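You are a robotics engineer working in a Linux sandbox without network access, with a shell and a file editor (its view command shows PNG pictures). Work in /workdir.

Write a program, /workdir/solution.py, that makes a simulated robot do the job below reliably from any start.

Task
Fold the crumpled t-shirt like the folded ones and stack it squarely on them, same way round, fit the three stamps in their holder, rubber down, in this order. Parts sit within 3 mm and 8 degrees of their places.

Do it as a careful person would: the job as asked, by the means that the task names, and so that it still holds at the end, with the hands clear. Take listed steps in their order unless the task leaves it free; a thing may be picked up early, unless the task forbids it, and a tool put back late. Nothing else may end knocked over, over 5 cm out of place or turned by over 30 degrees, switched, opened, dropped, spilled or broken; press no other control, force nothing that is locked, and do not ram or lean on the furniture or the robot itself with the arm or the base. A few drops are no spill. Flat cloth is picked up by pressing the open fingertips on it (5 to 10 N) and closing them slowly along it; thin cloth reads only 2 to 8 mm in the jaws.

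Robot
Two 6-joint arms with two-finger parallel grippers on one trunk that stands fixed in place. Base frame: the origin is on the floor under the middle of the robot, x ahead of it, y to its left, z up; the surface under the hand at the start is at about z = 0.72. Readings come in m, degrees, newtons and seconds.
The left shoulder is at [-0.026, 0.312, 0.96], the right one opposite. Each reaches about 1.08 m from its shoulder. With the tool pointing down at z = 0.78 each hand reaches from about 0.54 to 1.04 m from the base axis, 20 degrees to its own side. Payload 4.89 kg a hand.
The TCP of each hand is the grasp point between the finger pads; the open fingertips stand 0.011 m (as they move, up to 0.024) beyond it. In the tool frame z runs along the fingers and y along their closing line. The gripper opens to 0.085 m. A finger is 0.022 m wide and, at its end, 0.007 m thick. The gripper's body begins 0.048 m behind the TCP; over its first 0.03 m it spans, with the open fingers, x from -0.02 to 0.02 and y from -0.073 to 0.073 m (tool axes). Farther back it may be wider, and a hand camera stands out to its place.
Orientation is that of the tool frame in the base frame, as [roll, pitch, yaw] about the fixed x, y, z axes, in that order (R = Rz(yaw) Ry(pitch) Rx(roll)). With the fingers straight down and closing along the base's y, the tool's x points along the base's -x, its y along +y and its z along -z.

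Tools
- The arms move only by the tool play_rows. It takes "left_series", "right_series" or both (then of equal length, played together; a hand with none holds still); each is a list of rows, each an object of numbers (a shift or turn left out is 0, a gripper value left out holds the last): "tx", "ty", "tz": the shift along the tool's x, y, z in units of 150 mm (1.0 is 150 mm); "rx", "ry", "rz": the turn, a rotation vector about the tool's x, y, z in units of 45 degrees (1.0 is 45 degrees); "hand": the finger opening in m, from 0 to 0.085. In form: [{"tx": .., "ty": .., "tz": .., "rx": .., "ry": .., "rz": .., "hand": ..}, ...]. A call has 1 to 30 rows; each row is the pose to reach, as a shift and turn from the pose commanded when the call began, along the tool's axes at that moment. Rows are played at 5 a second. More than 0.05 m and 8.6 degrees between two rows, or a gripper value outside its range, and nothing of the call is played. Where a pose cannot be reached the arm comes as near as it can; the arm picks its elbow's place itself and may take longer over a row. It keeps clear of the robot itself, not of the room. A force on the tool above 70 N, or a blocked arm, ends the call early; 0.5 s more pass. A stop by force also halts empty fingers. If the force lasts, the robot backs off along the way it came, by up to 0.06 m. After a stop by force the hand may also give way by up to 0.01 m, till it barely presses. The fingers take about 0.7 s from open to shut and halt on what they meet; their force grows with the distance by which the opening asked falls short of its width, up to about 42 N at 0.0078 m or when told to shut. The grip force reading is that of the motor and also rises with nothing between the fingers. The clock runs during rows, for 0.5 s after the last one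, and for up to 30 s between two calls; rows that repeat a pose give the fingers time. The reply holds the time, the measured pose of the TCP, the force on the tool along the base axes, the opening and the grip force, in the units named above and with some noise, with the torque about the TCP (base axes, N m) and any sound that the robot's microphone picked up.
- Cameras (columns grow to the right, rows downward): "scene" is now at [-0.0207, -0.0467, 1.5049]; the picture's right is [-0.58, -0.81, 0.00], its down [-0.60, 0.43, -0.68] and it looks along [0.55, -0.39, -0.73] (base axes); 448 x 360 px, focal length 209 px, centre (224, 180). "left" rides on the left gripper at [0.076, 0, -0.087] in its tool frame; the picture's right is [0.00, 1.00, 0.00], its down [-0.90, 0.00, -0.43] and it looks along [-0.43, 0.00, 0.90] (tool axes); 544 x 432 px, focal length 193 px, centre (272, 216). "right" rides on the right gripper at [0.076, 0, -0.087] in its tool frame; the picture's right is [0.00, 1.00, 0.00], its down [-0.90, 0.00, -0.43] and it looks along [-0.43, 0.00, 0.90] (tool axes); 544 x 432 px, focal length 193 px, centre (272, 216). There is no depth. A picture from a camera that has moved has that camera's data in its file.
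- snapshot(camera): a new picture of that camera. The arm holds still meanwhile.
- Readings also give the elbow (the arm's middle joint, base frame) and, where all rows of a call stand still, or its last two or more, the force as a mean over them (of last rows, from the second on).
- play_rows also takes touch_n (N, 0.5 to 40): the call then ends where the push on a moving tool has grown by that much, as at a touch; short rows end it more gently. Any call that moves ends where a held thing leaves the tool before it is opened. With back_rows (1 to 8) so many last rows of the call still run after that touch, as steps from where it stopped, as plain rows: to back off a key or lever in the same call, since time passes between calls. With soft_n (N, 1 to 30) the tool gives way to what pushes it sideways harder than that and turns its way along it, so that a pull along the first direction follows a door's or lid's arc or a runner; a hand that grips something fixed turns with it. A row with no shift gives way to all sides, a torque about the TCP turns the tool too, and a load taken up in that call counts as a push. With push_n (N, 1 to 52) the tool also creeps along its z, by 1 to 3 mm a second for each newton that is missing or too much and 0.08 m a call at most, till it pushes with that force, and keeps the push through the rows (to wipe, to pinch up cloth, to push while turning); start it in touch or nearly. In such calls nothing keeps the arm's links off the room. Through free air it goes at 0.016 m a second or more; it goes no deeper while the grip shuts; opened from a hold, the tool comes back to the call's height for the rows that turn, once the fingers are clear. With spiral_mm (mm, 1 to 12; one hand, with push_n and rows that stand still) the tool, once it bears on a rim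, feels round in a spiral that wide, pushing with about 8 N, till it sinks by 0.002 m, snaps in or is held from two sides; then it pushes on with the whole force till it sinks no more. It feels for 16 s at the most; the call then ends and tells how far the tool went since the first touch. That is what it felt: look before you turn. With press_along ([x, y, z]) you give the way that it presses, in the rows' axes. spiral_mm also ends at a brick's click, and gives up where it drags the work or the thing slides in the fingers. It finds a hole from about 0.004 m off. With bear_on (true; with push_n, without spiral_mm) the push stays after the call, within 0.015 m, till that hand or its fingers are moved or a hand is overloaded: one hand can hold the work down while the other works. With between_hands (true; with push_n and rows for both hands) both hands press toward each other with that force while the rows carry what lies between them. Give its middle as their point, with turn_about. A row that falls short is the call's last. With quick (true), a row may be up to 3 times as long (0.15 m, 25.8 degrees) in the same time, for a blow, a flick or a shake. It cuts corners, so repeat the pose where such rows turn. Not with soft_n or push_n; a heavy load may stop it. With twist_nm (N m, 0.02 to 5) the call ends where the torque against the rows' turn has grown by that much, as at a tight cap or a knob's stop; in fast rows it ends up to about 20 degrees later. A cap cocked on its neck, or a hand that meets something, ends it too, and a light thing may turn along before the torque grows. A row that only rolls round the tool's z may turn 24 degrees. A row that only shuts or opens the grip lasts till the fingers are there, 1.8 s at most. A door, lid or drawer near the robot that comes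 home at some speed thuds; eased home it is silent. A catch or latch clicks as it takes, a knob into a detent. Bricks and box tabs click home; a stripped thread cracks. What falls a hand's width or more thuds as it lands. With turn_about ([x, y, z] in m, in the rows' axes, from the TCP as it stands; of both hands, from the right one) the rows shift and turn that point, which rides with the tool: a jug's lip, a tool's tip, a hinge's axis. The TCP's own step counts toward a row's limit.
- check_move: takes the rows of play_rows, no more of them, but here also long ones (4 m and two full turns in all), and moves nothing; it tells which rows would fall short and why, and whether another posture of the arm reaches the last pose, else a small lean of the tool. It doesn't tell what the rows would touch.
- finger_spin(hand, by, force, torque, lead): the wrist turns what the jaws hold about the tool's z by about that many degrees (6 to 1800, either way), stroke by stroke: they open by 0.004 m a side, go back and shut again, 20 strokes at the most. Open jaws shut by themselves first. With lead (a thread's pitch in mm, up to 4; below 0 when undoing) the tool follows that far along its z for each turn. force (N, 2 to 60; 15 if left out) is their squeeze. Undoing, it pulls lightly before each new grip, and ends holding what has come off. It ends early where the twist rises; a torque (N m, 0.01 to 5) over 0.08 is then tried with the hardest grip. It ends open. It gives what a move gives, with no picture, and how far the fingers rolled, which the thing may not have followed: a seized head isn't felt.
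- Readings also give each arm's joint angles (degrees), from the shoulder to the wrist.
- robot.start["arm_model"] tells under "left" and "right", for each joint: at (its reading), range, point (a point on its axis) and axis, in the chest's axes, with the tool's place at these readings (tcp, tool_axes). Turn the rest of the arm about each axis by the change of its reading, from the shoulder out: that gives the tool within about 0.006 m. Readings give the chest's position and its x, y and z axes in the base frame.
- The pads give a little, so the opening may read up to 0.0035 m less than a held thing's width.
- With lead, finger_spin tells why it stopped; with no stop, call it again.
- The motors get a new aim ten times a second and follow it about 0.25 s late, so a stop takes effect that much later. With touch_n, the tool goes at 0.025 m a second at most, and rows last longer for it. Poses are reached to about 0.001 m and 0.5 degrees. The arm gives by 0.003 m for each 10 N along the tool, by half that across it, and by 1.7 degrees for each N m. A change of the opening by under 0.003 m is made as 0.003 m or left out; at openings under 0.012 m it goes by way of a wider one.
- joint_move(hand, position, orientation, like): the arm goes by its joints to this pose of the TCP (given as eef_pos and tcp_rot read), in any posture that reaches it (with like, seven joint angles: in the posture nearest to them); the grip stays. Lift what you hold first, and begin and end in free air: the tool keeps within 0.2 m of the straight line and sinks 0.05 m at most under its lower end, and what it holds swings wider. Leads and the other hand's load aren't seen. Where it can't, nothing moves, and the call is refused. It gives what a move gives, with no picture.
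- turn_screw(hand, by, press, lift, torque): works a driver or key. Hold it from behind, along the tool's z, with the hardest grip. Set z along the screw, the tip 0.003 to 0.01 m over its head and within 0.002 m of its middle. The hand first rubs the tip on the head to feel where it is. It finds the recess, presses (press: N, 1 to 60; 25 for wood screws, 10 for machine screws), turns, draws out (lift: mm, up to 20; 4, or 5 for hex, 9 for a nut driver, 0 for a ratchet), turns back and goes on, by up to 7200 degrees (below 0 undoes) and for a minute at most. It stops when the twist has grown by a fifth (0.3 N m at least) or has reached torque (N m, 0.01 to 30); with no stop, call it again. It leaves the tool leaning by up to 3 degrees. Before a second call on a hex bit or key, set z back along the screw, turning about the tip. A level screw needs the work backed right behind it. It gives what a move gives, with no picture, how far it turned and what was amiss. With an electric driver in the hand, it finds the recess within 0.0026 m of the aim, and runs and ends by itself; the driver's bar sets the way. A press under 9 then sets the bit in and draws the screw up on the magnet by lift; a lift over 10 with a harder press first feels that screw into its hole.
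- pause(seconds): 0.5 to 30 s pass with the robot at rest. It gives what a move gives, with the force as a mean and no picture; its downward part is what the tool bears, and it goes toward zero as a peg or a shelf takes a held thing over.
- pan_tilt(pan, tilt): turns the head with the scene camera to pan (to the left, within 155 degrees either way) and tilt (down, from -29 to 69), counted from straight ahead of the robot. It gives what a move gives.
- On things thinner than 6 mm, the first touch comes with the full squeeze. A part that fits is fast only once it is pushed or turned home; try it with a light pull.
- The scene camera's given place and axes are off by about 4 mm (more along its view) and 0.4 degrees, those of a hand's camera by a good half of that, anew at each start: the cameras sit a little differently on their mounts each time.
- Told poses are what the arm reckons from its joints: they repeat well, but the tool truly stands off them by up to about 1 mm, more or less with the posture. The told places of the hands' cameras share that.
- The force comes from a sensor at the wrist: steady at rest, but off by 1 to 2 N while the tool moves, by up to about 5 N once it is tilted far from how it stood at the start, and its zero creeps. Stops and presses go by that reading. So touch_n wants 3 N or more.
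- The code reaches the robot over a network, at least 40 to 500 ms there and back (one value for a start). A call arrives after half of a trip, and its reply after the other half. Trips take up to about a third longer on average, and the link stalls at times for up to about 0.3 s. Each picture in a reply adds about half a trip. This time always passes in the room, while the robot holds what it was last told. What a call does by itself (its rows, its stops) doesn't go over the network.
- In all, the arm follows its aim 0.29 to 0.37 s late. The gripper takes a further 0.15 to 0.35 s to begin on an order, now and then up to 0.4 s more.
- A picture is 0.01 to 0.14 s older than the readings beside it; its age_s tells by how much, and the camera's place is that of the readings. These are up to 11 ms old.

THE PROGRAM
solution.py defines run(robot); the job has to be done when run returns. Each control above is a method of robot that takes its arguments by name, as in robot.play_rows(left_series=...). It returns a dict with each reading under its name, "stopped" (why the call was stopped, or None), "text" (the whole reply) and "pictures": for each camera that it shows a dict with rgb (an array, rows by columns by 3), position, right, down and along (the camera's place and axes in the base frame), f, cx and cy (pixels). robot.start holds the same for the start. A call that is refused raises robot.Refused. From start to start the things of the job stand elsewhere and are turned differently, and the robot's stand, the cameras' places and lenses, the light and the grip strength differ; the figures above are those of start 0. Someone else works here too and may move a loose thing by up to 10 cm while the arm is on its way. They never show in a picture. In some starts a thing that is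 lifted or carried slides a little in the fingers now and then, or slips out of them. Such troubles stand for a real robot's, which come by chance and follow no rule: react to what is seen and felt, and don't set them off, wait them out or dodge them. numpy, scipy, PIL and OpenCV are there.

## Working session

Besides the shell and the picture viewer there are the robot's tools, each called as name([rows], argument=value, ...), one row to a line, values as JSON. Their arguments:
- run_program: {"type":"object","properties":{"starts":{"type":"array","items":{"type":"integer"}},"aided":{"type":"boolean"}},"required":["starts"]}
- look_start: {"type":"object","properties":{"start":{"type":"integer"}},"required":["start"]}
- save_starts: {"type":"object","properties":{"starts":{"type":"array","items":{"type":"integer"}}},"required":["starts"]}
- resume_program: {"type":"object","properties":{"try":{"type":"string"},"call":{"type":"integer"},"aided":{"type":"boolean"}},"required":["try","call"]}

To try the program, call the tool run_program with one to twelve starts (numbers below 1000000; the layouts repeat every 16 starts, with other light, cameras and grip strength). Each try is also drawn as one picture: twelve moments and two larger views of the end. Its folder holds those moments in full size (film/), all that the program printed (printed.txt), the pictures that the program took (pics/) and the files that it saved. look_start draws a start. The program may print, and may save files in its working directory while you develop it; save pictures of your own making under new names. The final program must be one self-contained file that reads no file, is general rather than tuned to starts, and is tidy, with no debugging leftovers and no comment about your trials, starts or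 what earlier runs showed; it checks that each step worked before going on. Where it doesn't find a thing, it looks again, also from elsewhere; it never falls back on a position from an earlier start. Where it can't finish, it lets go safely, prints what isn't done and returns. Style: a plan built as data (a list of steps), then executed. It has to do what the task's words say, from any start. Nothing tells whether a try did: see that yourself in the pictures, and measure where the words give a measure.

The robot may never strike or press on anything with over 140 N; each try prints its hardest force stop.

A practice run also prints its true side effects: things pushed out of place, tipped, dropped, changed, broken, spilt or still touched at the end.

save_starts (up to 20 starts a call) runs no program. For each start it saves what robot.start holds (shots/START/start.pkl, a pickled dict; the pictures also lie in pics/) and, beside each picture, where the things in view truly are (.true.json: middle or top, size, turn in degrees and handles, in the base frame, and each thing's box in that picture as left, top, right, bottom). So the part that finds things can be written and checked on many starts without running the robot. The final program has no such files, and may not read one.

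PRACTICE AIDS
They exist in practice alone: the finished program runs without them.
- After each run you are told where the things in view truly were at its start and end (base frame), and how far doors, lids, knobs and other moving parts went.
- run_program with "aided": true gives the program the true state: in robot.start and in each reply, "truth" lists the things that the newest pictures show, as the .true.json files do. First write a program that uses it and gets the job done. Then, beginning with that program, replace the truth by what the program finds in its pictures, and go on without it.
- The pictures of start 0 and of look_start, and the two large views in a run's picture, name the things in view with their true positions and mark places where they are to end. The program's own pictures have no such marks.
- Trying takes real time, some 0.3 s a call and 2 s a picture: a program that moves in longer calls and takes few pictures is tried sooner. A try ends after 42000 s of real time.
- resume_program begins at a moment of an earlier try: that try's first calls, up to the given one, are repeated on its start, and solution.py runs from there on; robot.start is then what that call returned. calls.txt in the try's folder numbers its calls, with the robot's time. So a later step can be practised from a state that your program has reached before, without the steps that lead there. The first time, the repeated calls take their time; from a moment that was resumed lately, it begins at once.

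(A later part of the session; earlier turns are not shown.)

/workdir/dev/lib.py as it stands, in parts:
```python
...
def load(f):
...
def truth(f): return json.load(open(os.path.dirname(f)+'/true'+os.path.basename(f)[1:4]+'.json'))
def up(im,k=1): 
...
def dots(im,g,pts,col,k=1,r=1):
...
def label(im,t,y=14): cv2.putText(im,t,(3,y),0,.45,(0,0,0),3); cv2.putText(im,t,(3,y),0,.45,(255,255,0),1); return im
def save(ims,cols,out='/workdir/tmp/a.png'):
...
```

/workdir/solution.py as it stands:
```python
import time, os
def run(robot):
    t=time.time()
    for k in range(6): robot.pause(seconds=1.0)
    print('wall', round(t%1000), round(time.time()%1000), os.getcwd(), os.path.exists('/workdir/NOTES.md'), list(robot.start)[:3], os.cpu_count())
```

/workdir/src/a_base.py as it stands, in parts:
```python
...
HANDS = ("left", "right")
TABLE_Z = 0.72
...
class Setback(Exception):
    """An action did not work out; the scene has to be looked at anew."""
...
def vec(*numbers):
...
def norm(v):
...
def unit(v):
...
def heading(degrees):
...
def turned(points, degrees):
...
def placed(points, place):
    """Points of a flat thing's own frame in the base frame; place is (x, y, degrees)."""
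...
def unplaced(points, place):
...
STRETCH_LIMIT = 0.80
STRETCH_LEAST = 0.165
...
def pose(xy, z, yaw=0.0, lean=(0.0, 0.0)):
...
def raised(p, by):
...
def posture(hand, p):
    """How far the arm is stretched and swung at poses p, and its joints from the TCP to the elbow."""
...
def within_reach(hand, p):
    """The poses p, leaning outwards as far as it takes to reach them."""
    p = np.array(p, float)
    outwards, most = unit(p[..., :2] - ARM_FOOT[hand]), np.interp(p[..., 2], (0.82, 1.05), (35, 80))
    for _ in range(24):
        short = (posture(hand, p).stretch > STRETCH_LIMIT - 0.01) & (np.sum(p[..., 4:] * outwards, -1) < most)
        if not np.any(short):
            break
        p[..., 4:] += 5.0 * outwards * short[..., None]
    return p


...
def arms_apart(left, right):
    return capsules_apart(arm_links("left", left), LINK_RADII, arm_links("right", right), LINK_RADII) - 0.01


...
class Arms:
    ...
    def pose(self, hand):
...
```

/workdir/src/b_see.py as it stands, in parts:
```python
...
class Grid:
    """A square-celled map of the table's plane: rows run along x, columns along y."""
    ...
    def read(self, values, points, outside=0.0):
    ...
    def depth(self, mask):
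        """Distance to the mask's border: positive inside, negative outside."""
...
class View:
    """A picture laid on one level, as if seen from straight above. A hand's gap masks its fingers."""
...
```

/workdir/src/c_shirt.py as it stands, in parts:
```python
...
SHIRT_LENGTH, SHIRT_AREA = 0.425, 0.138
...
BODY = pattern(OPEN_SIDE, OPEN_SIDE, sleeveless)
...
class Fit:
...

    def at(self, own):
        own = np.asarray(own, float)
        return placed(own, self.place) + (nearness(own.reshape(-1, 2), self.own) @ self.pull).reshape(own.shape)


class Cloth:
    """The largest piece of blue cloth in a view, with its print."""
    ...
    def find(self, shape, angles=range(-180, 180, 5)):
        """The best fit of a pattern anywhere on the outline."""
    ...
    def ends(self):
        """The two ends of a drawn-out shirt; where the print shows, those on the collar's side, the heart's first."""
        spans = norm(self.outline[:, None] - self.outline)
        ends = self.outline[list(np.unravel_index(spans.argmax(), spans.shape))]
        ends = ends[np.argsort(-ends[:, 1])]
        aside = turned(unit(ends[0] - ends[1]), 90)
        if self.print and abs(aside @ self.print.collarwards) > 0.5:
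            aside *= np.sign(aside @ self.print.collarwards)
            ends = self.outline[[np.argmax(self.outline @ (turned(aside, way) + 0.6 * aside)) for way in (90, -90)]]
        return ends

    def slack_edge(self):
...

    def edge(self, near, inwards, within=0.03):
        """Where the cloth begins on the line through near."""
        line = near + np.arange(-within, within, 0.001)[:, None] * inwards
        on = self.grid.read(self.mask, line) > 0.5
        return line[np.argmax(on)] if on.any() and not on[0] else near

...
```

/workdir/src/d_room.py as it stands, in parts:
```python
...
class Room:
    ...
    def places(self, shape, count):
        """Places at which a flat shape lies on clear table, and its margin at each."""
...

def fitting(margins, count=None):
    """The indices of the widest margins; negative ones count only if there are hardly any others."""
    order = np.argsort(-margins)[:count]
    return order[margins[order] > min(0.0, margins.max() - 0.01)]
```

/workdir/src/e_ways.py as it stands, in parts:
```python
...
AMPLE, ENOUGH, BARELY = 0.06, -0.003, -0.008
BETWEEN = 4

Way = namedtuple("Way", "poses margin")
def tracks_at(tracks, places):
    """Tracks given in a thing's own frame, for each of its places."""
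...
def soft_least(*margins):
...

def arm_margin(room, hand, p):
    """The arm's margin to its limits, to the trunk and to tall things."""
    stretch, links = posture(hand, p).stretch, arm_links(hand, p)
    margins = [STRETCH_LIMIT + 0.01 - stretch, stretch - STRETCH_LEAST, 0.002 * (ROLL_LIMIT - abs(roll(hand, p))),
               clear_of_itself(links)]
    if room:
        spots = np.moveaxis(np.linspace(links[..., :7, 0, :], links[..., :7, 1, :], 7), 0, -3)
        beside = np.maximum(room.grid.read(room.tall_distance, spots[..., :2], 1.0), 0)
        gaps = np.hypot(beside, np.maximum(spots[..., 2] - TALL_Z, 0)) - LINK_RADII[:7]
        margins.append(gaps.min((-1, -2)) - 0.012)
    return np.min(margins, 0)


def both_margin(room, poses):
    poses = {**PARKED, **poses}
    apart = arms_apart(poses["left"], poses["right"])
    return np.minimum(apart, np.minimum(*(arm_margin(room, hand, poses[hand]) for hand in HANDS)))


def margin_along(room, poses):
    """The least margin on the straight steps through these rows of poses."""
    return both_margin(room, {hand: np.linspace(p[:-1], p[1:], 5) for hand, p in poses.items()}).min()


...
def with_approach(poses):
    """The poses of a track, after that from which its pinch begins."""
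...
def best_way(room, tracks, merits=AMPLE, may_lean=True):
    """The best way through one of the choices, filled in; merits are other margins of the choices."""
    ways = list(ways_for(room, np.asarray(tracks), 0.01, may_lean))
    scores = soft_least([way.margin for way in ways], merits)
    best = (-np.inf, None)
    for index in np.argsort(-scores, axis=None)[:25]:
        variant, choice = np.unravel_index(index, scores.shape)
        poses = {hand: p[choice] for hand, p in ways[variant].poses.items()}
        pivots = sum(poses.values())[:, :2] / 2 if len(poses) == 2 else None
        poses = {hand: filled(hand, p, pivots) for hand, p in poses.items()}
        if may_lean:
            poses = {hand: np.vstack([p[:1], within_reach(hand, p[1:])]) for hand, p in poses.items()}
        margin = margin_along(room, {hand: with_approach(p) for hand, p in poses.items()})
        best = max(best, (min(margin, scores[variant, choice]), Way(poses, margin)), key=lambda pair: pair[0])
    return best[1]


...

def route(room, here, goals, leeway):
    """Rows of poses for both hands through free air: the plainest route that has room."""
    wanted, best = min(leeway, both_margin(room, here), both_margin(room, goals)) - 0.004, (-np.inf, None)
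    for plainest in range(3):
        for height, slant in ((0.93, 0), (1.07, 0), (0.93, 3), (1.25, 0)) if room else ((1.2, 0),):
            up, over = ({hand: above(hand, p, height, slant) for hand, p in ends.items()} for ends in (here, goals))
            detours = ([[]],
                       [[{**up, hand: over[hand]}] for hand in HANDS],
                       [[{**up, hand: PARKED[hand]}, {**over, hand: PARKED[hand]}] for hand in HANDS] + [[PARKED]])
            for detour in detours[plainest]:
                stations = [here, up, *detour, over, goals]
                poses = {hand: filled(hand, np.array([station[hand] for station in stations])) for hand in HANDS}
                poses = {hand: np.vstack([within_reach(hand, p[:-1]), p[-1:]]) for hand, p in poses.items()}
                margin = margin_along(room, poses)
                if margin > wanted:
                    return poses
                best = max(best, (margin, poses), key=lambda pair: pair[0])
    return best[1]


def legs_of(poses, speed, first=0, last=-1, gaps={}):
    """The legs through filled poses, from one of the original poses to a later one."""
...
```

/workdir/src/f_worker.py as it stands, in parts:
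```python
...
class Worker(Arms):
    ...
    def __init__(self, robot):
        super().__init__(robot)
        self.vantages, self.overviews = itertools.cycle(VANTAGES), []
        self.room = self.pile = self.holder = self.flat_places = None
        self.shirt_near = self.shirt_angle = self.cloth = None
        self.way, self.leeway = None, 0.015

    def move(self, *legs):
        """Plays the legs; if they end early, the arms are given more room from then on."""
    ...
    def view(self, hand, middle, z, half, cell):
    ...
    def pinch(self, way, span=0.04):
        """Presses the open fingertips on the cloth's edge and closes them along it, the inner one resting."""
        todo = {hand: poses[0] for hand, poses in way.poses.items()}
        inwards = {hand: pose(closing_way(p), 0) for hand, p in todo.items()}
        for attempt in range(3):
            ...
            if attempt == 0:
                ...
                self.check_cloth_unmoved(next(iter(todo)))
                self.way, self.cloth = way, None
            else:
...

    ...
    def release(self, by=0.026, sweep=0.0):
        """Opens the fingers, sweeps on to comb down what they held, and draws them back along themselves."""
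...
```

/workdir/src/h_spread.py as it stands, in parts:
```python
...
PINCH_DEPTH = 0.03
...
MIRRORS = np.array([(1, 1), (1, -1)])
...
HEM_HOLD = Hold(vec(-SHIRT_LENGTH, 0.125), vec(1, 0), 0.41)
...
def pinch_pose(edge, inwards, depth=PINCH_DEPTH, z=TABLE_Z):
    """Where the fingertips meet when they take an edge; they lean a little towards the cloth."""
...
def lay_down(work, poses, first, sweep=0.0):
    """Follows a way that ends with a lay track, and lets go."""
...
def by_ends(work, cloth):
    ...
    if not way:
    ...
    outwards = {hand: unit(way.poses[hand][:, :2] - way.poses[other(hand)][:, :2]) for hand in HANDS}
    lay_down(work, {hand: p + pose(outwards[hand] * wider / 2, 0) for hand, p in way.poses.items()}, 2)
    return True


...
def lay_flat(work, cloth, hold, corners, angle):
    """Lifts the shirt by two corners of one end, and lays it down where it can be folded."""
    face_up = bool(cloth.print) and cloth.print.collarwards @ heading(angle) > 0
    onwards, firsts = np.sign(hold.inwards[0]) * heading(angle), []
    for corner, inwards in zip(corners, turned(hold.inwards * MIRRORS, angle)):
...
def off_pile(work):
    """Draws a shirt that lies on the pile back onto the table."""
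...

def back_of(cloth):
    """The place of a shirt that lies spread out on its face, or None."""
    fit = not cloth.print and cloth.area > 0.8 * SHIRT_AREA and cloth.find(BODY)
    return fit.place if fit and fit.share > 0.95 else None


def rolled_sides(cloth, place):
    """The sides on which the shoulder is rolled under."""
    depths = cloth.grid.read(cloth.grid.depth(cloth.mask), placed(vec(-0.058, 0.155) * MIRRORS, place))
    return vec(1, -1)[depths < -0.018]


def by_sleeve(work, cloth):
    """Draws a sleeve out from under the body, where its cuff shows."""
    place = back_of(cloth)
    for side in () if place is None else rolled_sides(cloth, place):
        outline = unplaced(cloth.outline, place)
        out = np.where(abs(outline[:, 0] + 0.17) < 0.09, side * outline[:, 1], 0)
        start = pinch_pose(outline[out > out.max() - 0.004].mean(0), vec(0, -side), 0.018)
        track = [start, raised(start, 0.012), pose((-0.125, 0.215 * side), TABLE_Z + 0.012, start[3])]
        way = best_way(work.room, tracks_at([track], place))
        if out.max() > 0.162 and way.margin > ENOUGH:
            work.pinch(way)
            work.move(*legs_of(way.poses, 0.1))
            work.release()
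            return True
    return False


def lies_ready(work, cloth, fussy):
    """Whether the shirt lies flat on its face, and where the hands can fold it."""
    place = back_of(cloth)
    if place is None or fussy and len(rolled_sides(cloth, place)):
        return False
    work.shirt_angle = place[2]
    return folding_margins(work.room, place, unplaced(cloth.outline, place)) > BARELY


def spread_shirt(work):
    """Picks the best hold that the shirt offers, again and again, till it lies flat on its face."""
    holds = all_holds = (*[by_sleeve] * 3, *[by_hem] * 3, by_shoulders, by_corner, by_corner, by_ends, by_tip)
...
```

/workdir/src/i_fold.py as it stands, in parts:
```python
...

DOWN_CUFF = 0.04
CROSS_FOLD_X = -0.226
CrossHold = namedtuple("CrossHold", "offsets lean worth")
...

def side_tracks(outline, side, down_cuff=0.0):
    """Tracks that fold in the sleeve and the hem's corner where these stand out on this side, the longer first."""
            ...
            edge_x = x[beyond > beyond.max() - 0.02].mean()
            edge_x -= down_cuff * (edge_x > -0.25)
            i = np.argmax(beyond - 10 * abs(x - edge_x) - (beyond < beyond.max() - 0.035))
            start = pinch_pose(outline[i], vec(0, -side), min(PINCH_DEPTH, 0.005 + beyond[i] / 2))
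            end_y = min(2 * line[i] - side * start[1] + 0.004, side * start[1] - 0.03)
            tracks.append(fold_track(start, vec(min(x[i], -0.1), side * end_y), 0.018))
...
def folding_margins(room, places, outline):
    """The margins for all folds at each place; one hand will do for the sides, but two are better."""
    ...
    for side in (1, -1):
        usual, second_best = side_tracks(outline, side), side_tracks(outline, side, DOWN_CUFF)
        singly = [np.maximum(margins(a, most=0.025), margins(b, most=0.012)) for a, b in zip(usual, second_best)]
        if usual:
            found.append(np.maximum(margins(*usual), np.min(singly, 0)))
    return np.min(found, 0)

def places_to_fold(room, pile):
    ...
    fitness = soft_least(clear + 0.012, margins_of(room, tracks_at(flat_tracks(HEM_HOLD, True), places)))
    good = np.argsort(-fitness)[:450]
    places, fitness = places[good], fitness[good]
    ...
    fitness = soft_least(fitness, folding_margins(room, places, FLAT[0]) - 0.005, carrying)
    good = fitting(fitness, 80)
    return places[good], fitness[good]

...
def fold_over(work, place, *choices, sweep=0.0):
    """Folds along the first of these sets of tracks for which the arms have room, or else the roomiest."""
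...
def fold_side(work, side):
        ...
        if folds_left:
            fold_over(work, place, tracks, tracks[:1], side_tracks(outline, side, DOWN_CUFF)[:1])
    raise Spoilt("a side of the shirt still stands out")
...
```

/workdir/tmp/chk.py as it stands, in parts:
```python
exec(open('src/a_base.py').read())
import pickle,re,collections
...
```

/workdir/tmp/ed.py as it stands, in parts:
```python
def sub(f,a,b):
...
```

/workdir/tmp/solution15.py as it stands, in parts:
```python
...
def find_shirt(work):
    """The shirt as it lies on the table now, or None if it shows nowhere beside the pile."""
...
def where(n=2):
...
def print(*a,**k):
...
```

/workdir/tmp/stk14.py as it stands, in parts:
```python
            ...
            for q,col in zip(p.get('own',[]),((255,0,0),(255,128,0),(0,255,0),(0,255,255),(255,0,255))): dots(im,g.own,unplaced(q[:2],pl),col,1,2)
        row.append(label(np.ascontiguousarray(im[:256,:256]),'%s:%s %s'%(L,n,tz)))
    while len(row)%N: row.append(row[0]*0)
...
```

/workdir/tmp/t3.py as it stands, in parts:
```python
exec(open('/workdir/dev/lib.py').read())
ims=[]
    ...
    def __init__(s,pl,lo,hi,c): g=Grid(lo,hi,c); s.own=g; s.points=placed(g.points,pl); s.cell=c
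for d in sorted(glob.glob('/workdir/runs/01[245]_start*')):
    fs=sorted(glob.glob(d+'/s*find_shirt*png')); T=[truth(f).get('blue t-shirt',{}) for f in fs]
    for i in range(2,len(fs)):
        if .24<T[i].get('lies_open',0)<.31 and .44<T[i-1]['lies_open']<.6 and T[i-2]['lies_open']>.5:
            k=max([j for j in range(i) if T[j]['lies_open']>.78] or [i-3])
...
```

```bash
cd /workdir && cat > tmp/p.py <<'EOF'
exec(open('/workdir/tmp/ed.py').read())
sub('src/a_base.py','''    """The poses p, leaning outwards as far as it takes to reach them."""''','''    """The poses p, leaning outwards or inwards as far as it takes to reach them."""''')
sub('src/a_base.py','''        short = (posture(hand, p).stretch > STRETCH_LIMIT - 0.01) & (np.sum(p[..., 4:] * outwards, -1) < most)
        if not np.any(short):
            break
        p[..., 4:] += 5.0 * outwards * short[..., None]
''','''        stretch, lean = posture(hand, p).stretch, np.sum(p[..., 4:] * outwards, -1)
        far, near = (stretch > STRETCH_LIMIT - 0.01) & (lean < most), (stretch < STRETCH_LEAST + 0.015) & (lean > -25)
        if not np.any(far | near):
            break
        p[..., 4:] += outwards * (5.0 * far - 5.0 * near)[..., None]
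''')
sub('src/a_base.py','LINK_RADII) - 0.01\n','LINK_RADII) - 0.018\n')
sub('src/e_ways.py','''def arm_margin(room, hand, p):
    """The arm's margin to its limits, to the trunk and to tall things."""''','''def arm_margin(room, hand, p, berth=BERTH):
    """The arm's margin to its limits, to the trunk and, beyond the berth, to tall things."""''')
sub('src/e_ways.py','gaps.min((-1, -2)) - 0.012)','gaps.min((-1, -2)) - berth)')
sub('src/e_ways.py','BETWEEN = 4\n','BERTH, TRAVEL_BERTH = 0.017, 0.04\nBETWEEN = 4\n')
sub('src/e_ways.py','''def both_margin(room, poses):''','''def both_margin(room, poses, berth=BERTH):''')
sub('src/e_ways.py','arm_margin(room, hand, poses[hand]) for hand in HANDS','arm_margin(room, hand, poses[hand], berth) for hand in HANDS')
sub('src/e_ways.py','''def margin_along(room, poses):
    """The least margin on the straight steps through these rows of poses."""
    return both_margin(room, {hand: np.linspace(p[:-1], p[1:], 5) for hand, p in poses.items()}).min()
''','''def finely(poses):
    """The poses on the straight steps through each hand's row of poses."""
    return {hand: np.linspace(p[:-1], p[1:], 5, axis=1).reshape(-1, 6) for hand, p in poses.items()}
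''')
sub('src/e_ways.py','''        margin = margin_along(room, {hand: with_approach(p) for hand, p in poses.items()})
        best = max(best, (min(margin, scores[variant, choice]), Way(poses, margin)), key=lambda pair: pair[0])''',
'''        margin = both_margin(room, finely({hand: with_approach(p) for hand, p in poses.items()})).min()
        best = max(best, (soft_least(margin, scores[variant, choice]), Way(poses, margin)), key=lambda pair: pair[0])''')
sub('src/e_ways.py','''def route(room, here, goals, leeway):
    """Rows of poses for both hands through free air: the plainest route that has room."""
    wanted, best = min(leeway, both_margin(room, here), both_margin(room, goals)) - 0.004, (-np.inf, None)
''','''def shortfall(room, poses, leeway):
    """By how much a route lacks the leeway; near its ends it need not have more room than these have."""
    poses = finely(poses)
    margins = both_margin(room, poses, TRAVEL_BERTH)
    wanted = [margins[end] + 0.2 * np.min([norm(p[:, :3] - p[end, :3]) + (norm(p[-1] - p[0]) < 1) for p in poses.values()], 0)
              for end in (0, -1)]
    return np.max(np.minimum(leeway, np.minimum(*wanted)) - margins)


def route(room, here, goals, leeway):
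    """Rows of poses for both hands through free air: the plainest route that has room."""
    best = (np.inf, None)
''')
sub('src/e_ways.py','''                margin = margin_along(room, poses)
                if margin > wanted:
                    return poses
                best = max(best, (margin, poses), key=lambda pair: pair[0])
''','''                best = min(best, (shortfall(room, poses, leeway), poses), key=lambda pair: pair[0])
                if best[0] < 0.006:
                    return poses
''')
# places: variety
sub('src/d_room.py','''def fitting(margins, count=None):
    """The indices of the widest margins; negative ones count only if there are hardly any others."""
    order = np.argsort(-margins)[:count]
    return order[margins[order] > min(0.0, margins.max() - 0.01)]
''','''def fitting(margins):
    """The indices of the positive margins, or of the widest ones where there are hardly any such."""
    return np.flatnonzero(margins > min(0.0, margins.max() - 0.012))


def varied(places, margins, count):
    """The indices of the places with the widest margins, with no more of one angle than is worth it."""
    order = np.argsort(-margins)
    ranks = np.tril(places[order, 2][:, None] == places[order, 2]).sum(1)
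    return order[np.argsort(0.04 * ranks / np.sqrt(count * len(order)) * 10 - margins[order])[:count]]
''')
sub('src/d_room.py','0.04 * ranks / np.sqrt(count * len(order)) * 10 - margins[order]','0.15 * ranks / count - margins[order]')
sub('src/i_fold.py','good = np.argsort(-fitness)[:450]','good = varied(places, fitness, 450)')
sub('src/i_fold.py','''    good = fitting(fitness, 80)
    return places[good], fitness[good]''','''    good = fitting(fitness + 0.005)
    good = good[varied(places[good], fitness[good], 100)]
    return places[good], fitness[good]''')
# sleeve holds
sub('src/i_fold.py','DOWN_CUFF = 0.04\n','''SleeveHold = namedtuple("SleeveHold", "down depth worth")
SLEEVE_HOLDS = (SleeveHold(0.0, PINCH_DEPTH, 0.03), SleeveHold(0.04, PINCH_DEPTH, 0.018), SleeveHold(0.015, 0.065, 0.015))
''')
sub('src/i_fold.py','def side_tracks(outline, side, down_cuff=0.0):','def side_tracks(outline, side, hold=SLEEVE_HOLDS[0]):')
sub('src/i_fold.py','''            edge_x -= down_cuff * (edge_x > -0.25)
            i = np.argmax(beyond - 10 * abs(x - edge_x) - (beyond < beyond.max() - 0.035))
            start = pinch_pose(outline[i], vec(0, -side), min(PINCH_DEPTH, 0.005 + beyond[i] / 2))
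''','''            down, depth, _ = hold if edge_x > -0.25 else SLEEVE_HOLDS[0]
            i = np.argmax(beyond - 10 * abs(x - edge_x + down) - (beyond < beyond.max() - 0.035))
            start = pinch_pose(outline[i], vec(0, -side), min(depth, 0.005 + beyond[i] / 2))
''')
sub('src/i_fold.py','''        usual, second_best = side_tracks(outline, side), side_tracks(outline, side, DOWN_CUFF)
        singly = [np.maximum(margins(a, most=0.025), margins(b, most=0.012)) for a, b in zip(usual, second_best)]
        if usual:
            found.append(np.maximum(margins(*usual), np.min(singly, 0)))
''','''        if tracks := side_tracks(outline, side):
            first = np.max([margins(side_tracks(outline, side, hold)[0], most=hold.worth) for hold in SLEEVE_HOLDS], 0)
            found.append(np.maximum(margins(*tracks), np.min([first, *map(margins, tracks[1:])], 0)))
''')
sub('src/i_fold.py','''            fold_over(work, place, tracks, tracks[:1], side_tracks(outline, side, DOWN_CUFF)[:1])''',
'''            choices = [side_tracks(outline, side, hold) for hold in SLEEVE_HOLDS]
            fold_over(work, place, *choices[:2], *(tracks[:1] for tracks in choices))''')
# ends
sub('src/c_shirt.py','''        """The two ends of a drawn-out shirt; where the print shows, those on the collar's side, the heart's first."""''',
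'''        """The two ends of a drawn-out shirt along one side, the collar's if the print shows; the heart's end first."""''')
sub('src/c_shirt.py','''        ends = ends[np.argsort(-ends[:, 1])]
        aside = turned(unit(ends[0] - ends[1]), 90)
        if self.print and abs(aside @ self.print.collarwards) > 0.5:
            aside *= np.sign(aside @ self.print.collarwards)
            ends = self.outline[[np.argmax(self.outline @ (turned(aside, way) + 0.6 * aside)) for way in (90, -90)]]
        return ends
''','''        aside = turned(unit(ends[0] - ends[1]), 90)
        aside *= np.sign(aside @ (self.print.collarwards if self.print else vec(1, 0)))
        return self.outline[[np.argmax(self.outline @ (turned(aside, way) + 0.6 * aside)) for way in (90, -90)]]
''')
sub('src/c_shirt.py','''    def at(self, own):''','''    def bend(self):
        return norm(self.at(self.own) - placed(self.own, self.place)).max()

    def at(self, own):''')
sub('src/c_shirt.py','''    def edge(self, near''','''    def creased(self, place, low, high):
        """The share of a box, given in the shirt's own frame, that shows creases."""
        own = unplaced(self.grid.points, place)
        fine, coarse = (cv2.GaussianBlur(self.view.light, (0, 0), size / self.grid.cell) for size in (0.003, 0.014))
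        return np.mean(abs(fine - coarse)[((low < own) & (own < high)).all(-1)] > 0.04)

    def edge(self, near''')
# face prior
sub('src/f_worker.py','self.shirt_near = self.shirt_angle = self.cloth = None','self.shirt_near = self.shirt_angle = self.heart_end = self.cloth = None')
sub('src/f_worker.py','self.way, self.cloth = way, None','self.way, self.cloth, self.heart_end = way, None, None')
sub('src/h_spread.py','''    lay_down(work, {hand: p + pose(outwards[hand] * wider / 2, 0) for hand, p in way.poses.items()}, 2)
''','''    lay_down(work, {hand: p + pose(outwards[hand] * wider / 2, 0) for hand, p in way.poses.items()}, 2)
    work.heart_end = min(way.poses.values(), key=lambda p: norm(p[0, :2] - ends[0]))[-1, :2]
''')
sub('src/h_spread.py','''    face_up = bool(cloth.print) and cloth.print.collarwards @ heading(angle) > 0
''','''    if cloth.print or hold is not HEM_HOLD or work.heart_end is None:
        face_up = bool(cloth.print) and cloth.print.collarwards @ heading(angle) > 0
    else:
        face_up = (work.heart_end - corners.mean(0)) @ heading(angle + 90) > 0
''')
s=open('/workdir/src/h_spread.py').read(); i=s.index('def back_of')
open('/workdir/src/h_spread.py','w').write(s[:i]+'''def back_of(cloth):
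    """The fit of a shirt that lies spread out on its face, or None."""
    fit = not cloth.print and cloth.area > 0.8 * SHIRT_AREA and cloth.find(BODY)
    return fit if fit and fit.share > 0.95 else None


def rolled_sides(cloth, place):
    """The sides on which the shoulder is rolled under."""
    depths = cloth.grid.read(cloth.grid.depth(cloth.mask), placed(vec(-0.058, 0.155) * MIRRORS, place))
    return vec(1, -1)[depths < -0.018]


def by_sleeve(work, cloth):
    """Draws a sleeve out from under the body, where its cuff shows."""
    fit = back_of(cloth)
    for side in rolled_sides(cloth, fit.place) if fit else ():
        outline = unplaced(cloth.outline, fit.place)
        out = np.where(abs(outline[:, 0] + 0.17) < 0.09, side * outline[:, 1], 0)
        start = pinch_pose(outline[out > out.max() - 0.004].mean(0), vec(0, -side), 0.018)
        track = [start, raised(start, 0.012), pose((-0.125, 0.215 * side), TABLE_Z + 0.012, start[3])]
        way = best_way(work.room, tracks_at([track], fit.place))
        if out.max() > 0.162 and way.margin > ENOUGH:
            work.pinch(way)
            work.move(*legs_of(way.poses, 0.1))
            work.release()
            return True
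    return False


def is_smooth(cloth, fit):
    creased = cloth.creased(fit.place, vec(-0.39, -0.1), vec(-0.06, 0.1))
    return fit.bend() < 0.02 and creased < 0.065 and not len(rolled_sides(cloth, fit.place))


HOLDS = (by_sleeve, by_sleeve, by_hem, by_hem, by_hem, by_shoulders, by_corner, by_corner, by_ends, by_tip)
SMOOTHING = (by_sleeve, by_hem)


def spread_shirt(work):
    """Takes the best hold that the shirt offers, again and again, till it lies flat on its face within reach."""
    holds = list(HOLDS)
    for _ in range(14):
        cloth = find_shirt(work)
        if not cloth:
            off_pile(work)
            continue
        fit = back_of(cloth)
        foldable = fit and folding_margins(work.room, fit.place, unplaced(cloth.outline, fit.place)) > BARELY
        worthwhile = holds if not foldable else [] if is_smooth(cloth, fit) else [h for h in SMOOTHING if h in holds]
        hold = next((hold for hold in dict.fromkeys(worthwhile) if hold(work, cloth)), None)
        if hold is by_tip:
            holds = list(HOLDS)
        elif hold:
            holds.remove(hold)
        elif foldable:
            work.shirt_angle = fit.place[2]
            return
        else:
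            raise Setback("the shirt offers no hold within reach")
    raise Setback("the shirt will not lie flat")
''')
EOF
python tmp/p.py && cat > tmp/t5.py <<'EOF'
exec(open('/workdir/dev/lib.py').read())
ims=[]
for d in sorted(glob.glob('/workdir/runs/01[245]_start*')):
    for f in sorted(glob.glob(d+'/s*find_shirt*png')):
        t=truth(f).get('blue t-shirt',{})
        if not .3<t.get('lies_open',0)<.55: continue
        p=load(f); o=p['own'][:,:2]
        if norm(o[2]-o[3])<.33 and norm(o[1]-o[3])<.33: continue
        c=(o.max(0)+o.min(0))/2
        g=Grid(c-.3,c+.3,.002); v=View(p,g,.728,.085); cl=Cloth(v); e=cl.ends()
        im=up(v.rgb)
        for w,col in zip(o[:4],((255,0,0),(255,128,0),(0,255,0),(0,255,255))): dots(im,g,w,col,1,3)
        dots(im,g,e[0],(255,0,255),1,4); dots(im,g,e[1],(0,0,0),1,4)
        ims.append(label(cv2.resize(im,None,fx=.75,fy=.75,interpolation=cv2.INTER_AREA),'%s:%s %s'%(d[-9:].replace('start',''),os.path.basename(f)[1:4],bool(cl.print))))
save(ims,9)
EOF
python tmp/t5.py && echo OK
```

```text
OK
```

```bash
cd /workdir && wc -l src/*.py dev/*.py && cat dev/build.sh
```

```text
   306 src/a_base.py
   133 src/b_see.py
    95 src/c_parts.py
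   173 src/c_shirt.py
    85 src/d_room.py
   196 src/e_ways.py
   127 src/f_worker.py
    92 src/g_find.py
   246 src/h_spread.py
   177 src/i_fold.py
    82 src/j_stamps.py
    40 src/k_plan.py
    19 dev/caps.py
    74 dev/dbg.py
    18 dev/e1.py
    56 dev/e10.py
     9 dev/e2.py
    40 dev/e3.py
    28 dev/e4.py
   163 dev/e5.py
    18 dev/e6.py
     3 dev/e7.py
    37 dev/e8.py
    37 dev/e9.py
    22 dev/lib.py
    76 dev/lib0.py
    70 dev/mock.py
    14 dev/mont.py
    13 dev/rooms.py
    21 dev/seq.py
    21 dev/stack.py
    23 dev/stk.py
    20 dev/vw.py
    10 dev/zoom.py
  2544 total
#!/bin/sh
cd /workdir; cat src/*.py "$@" > solution.py; python -c "import ast;ast.parse(open('solution.py').read())"; wc -l solution.py
```

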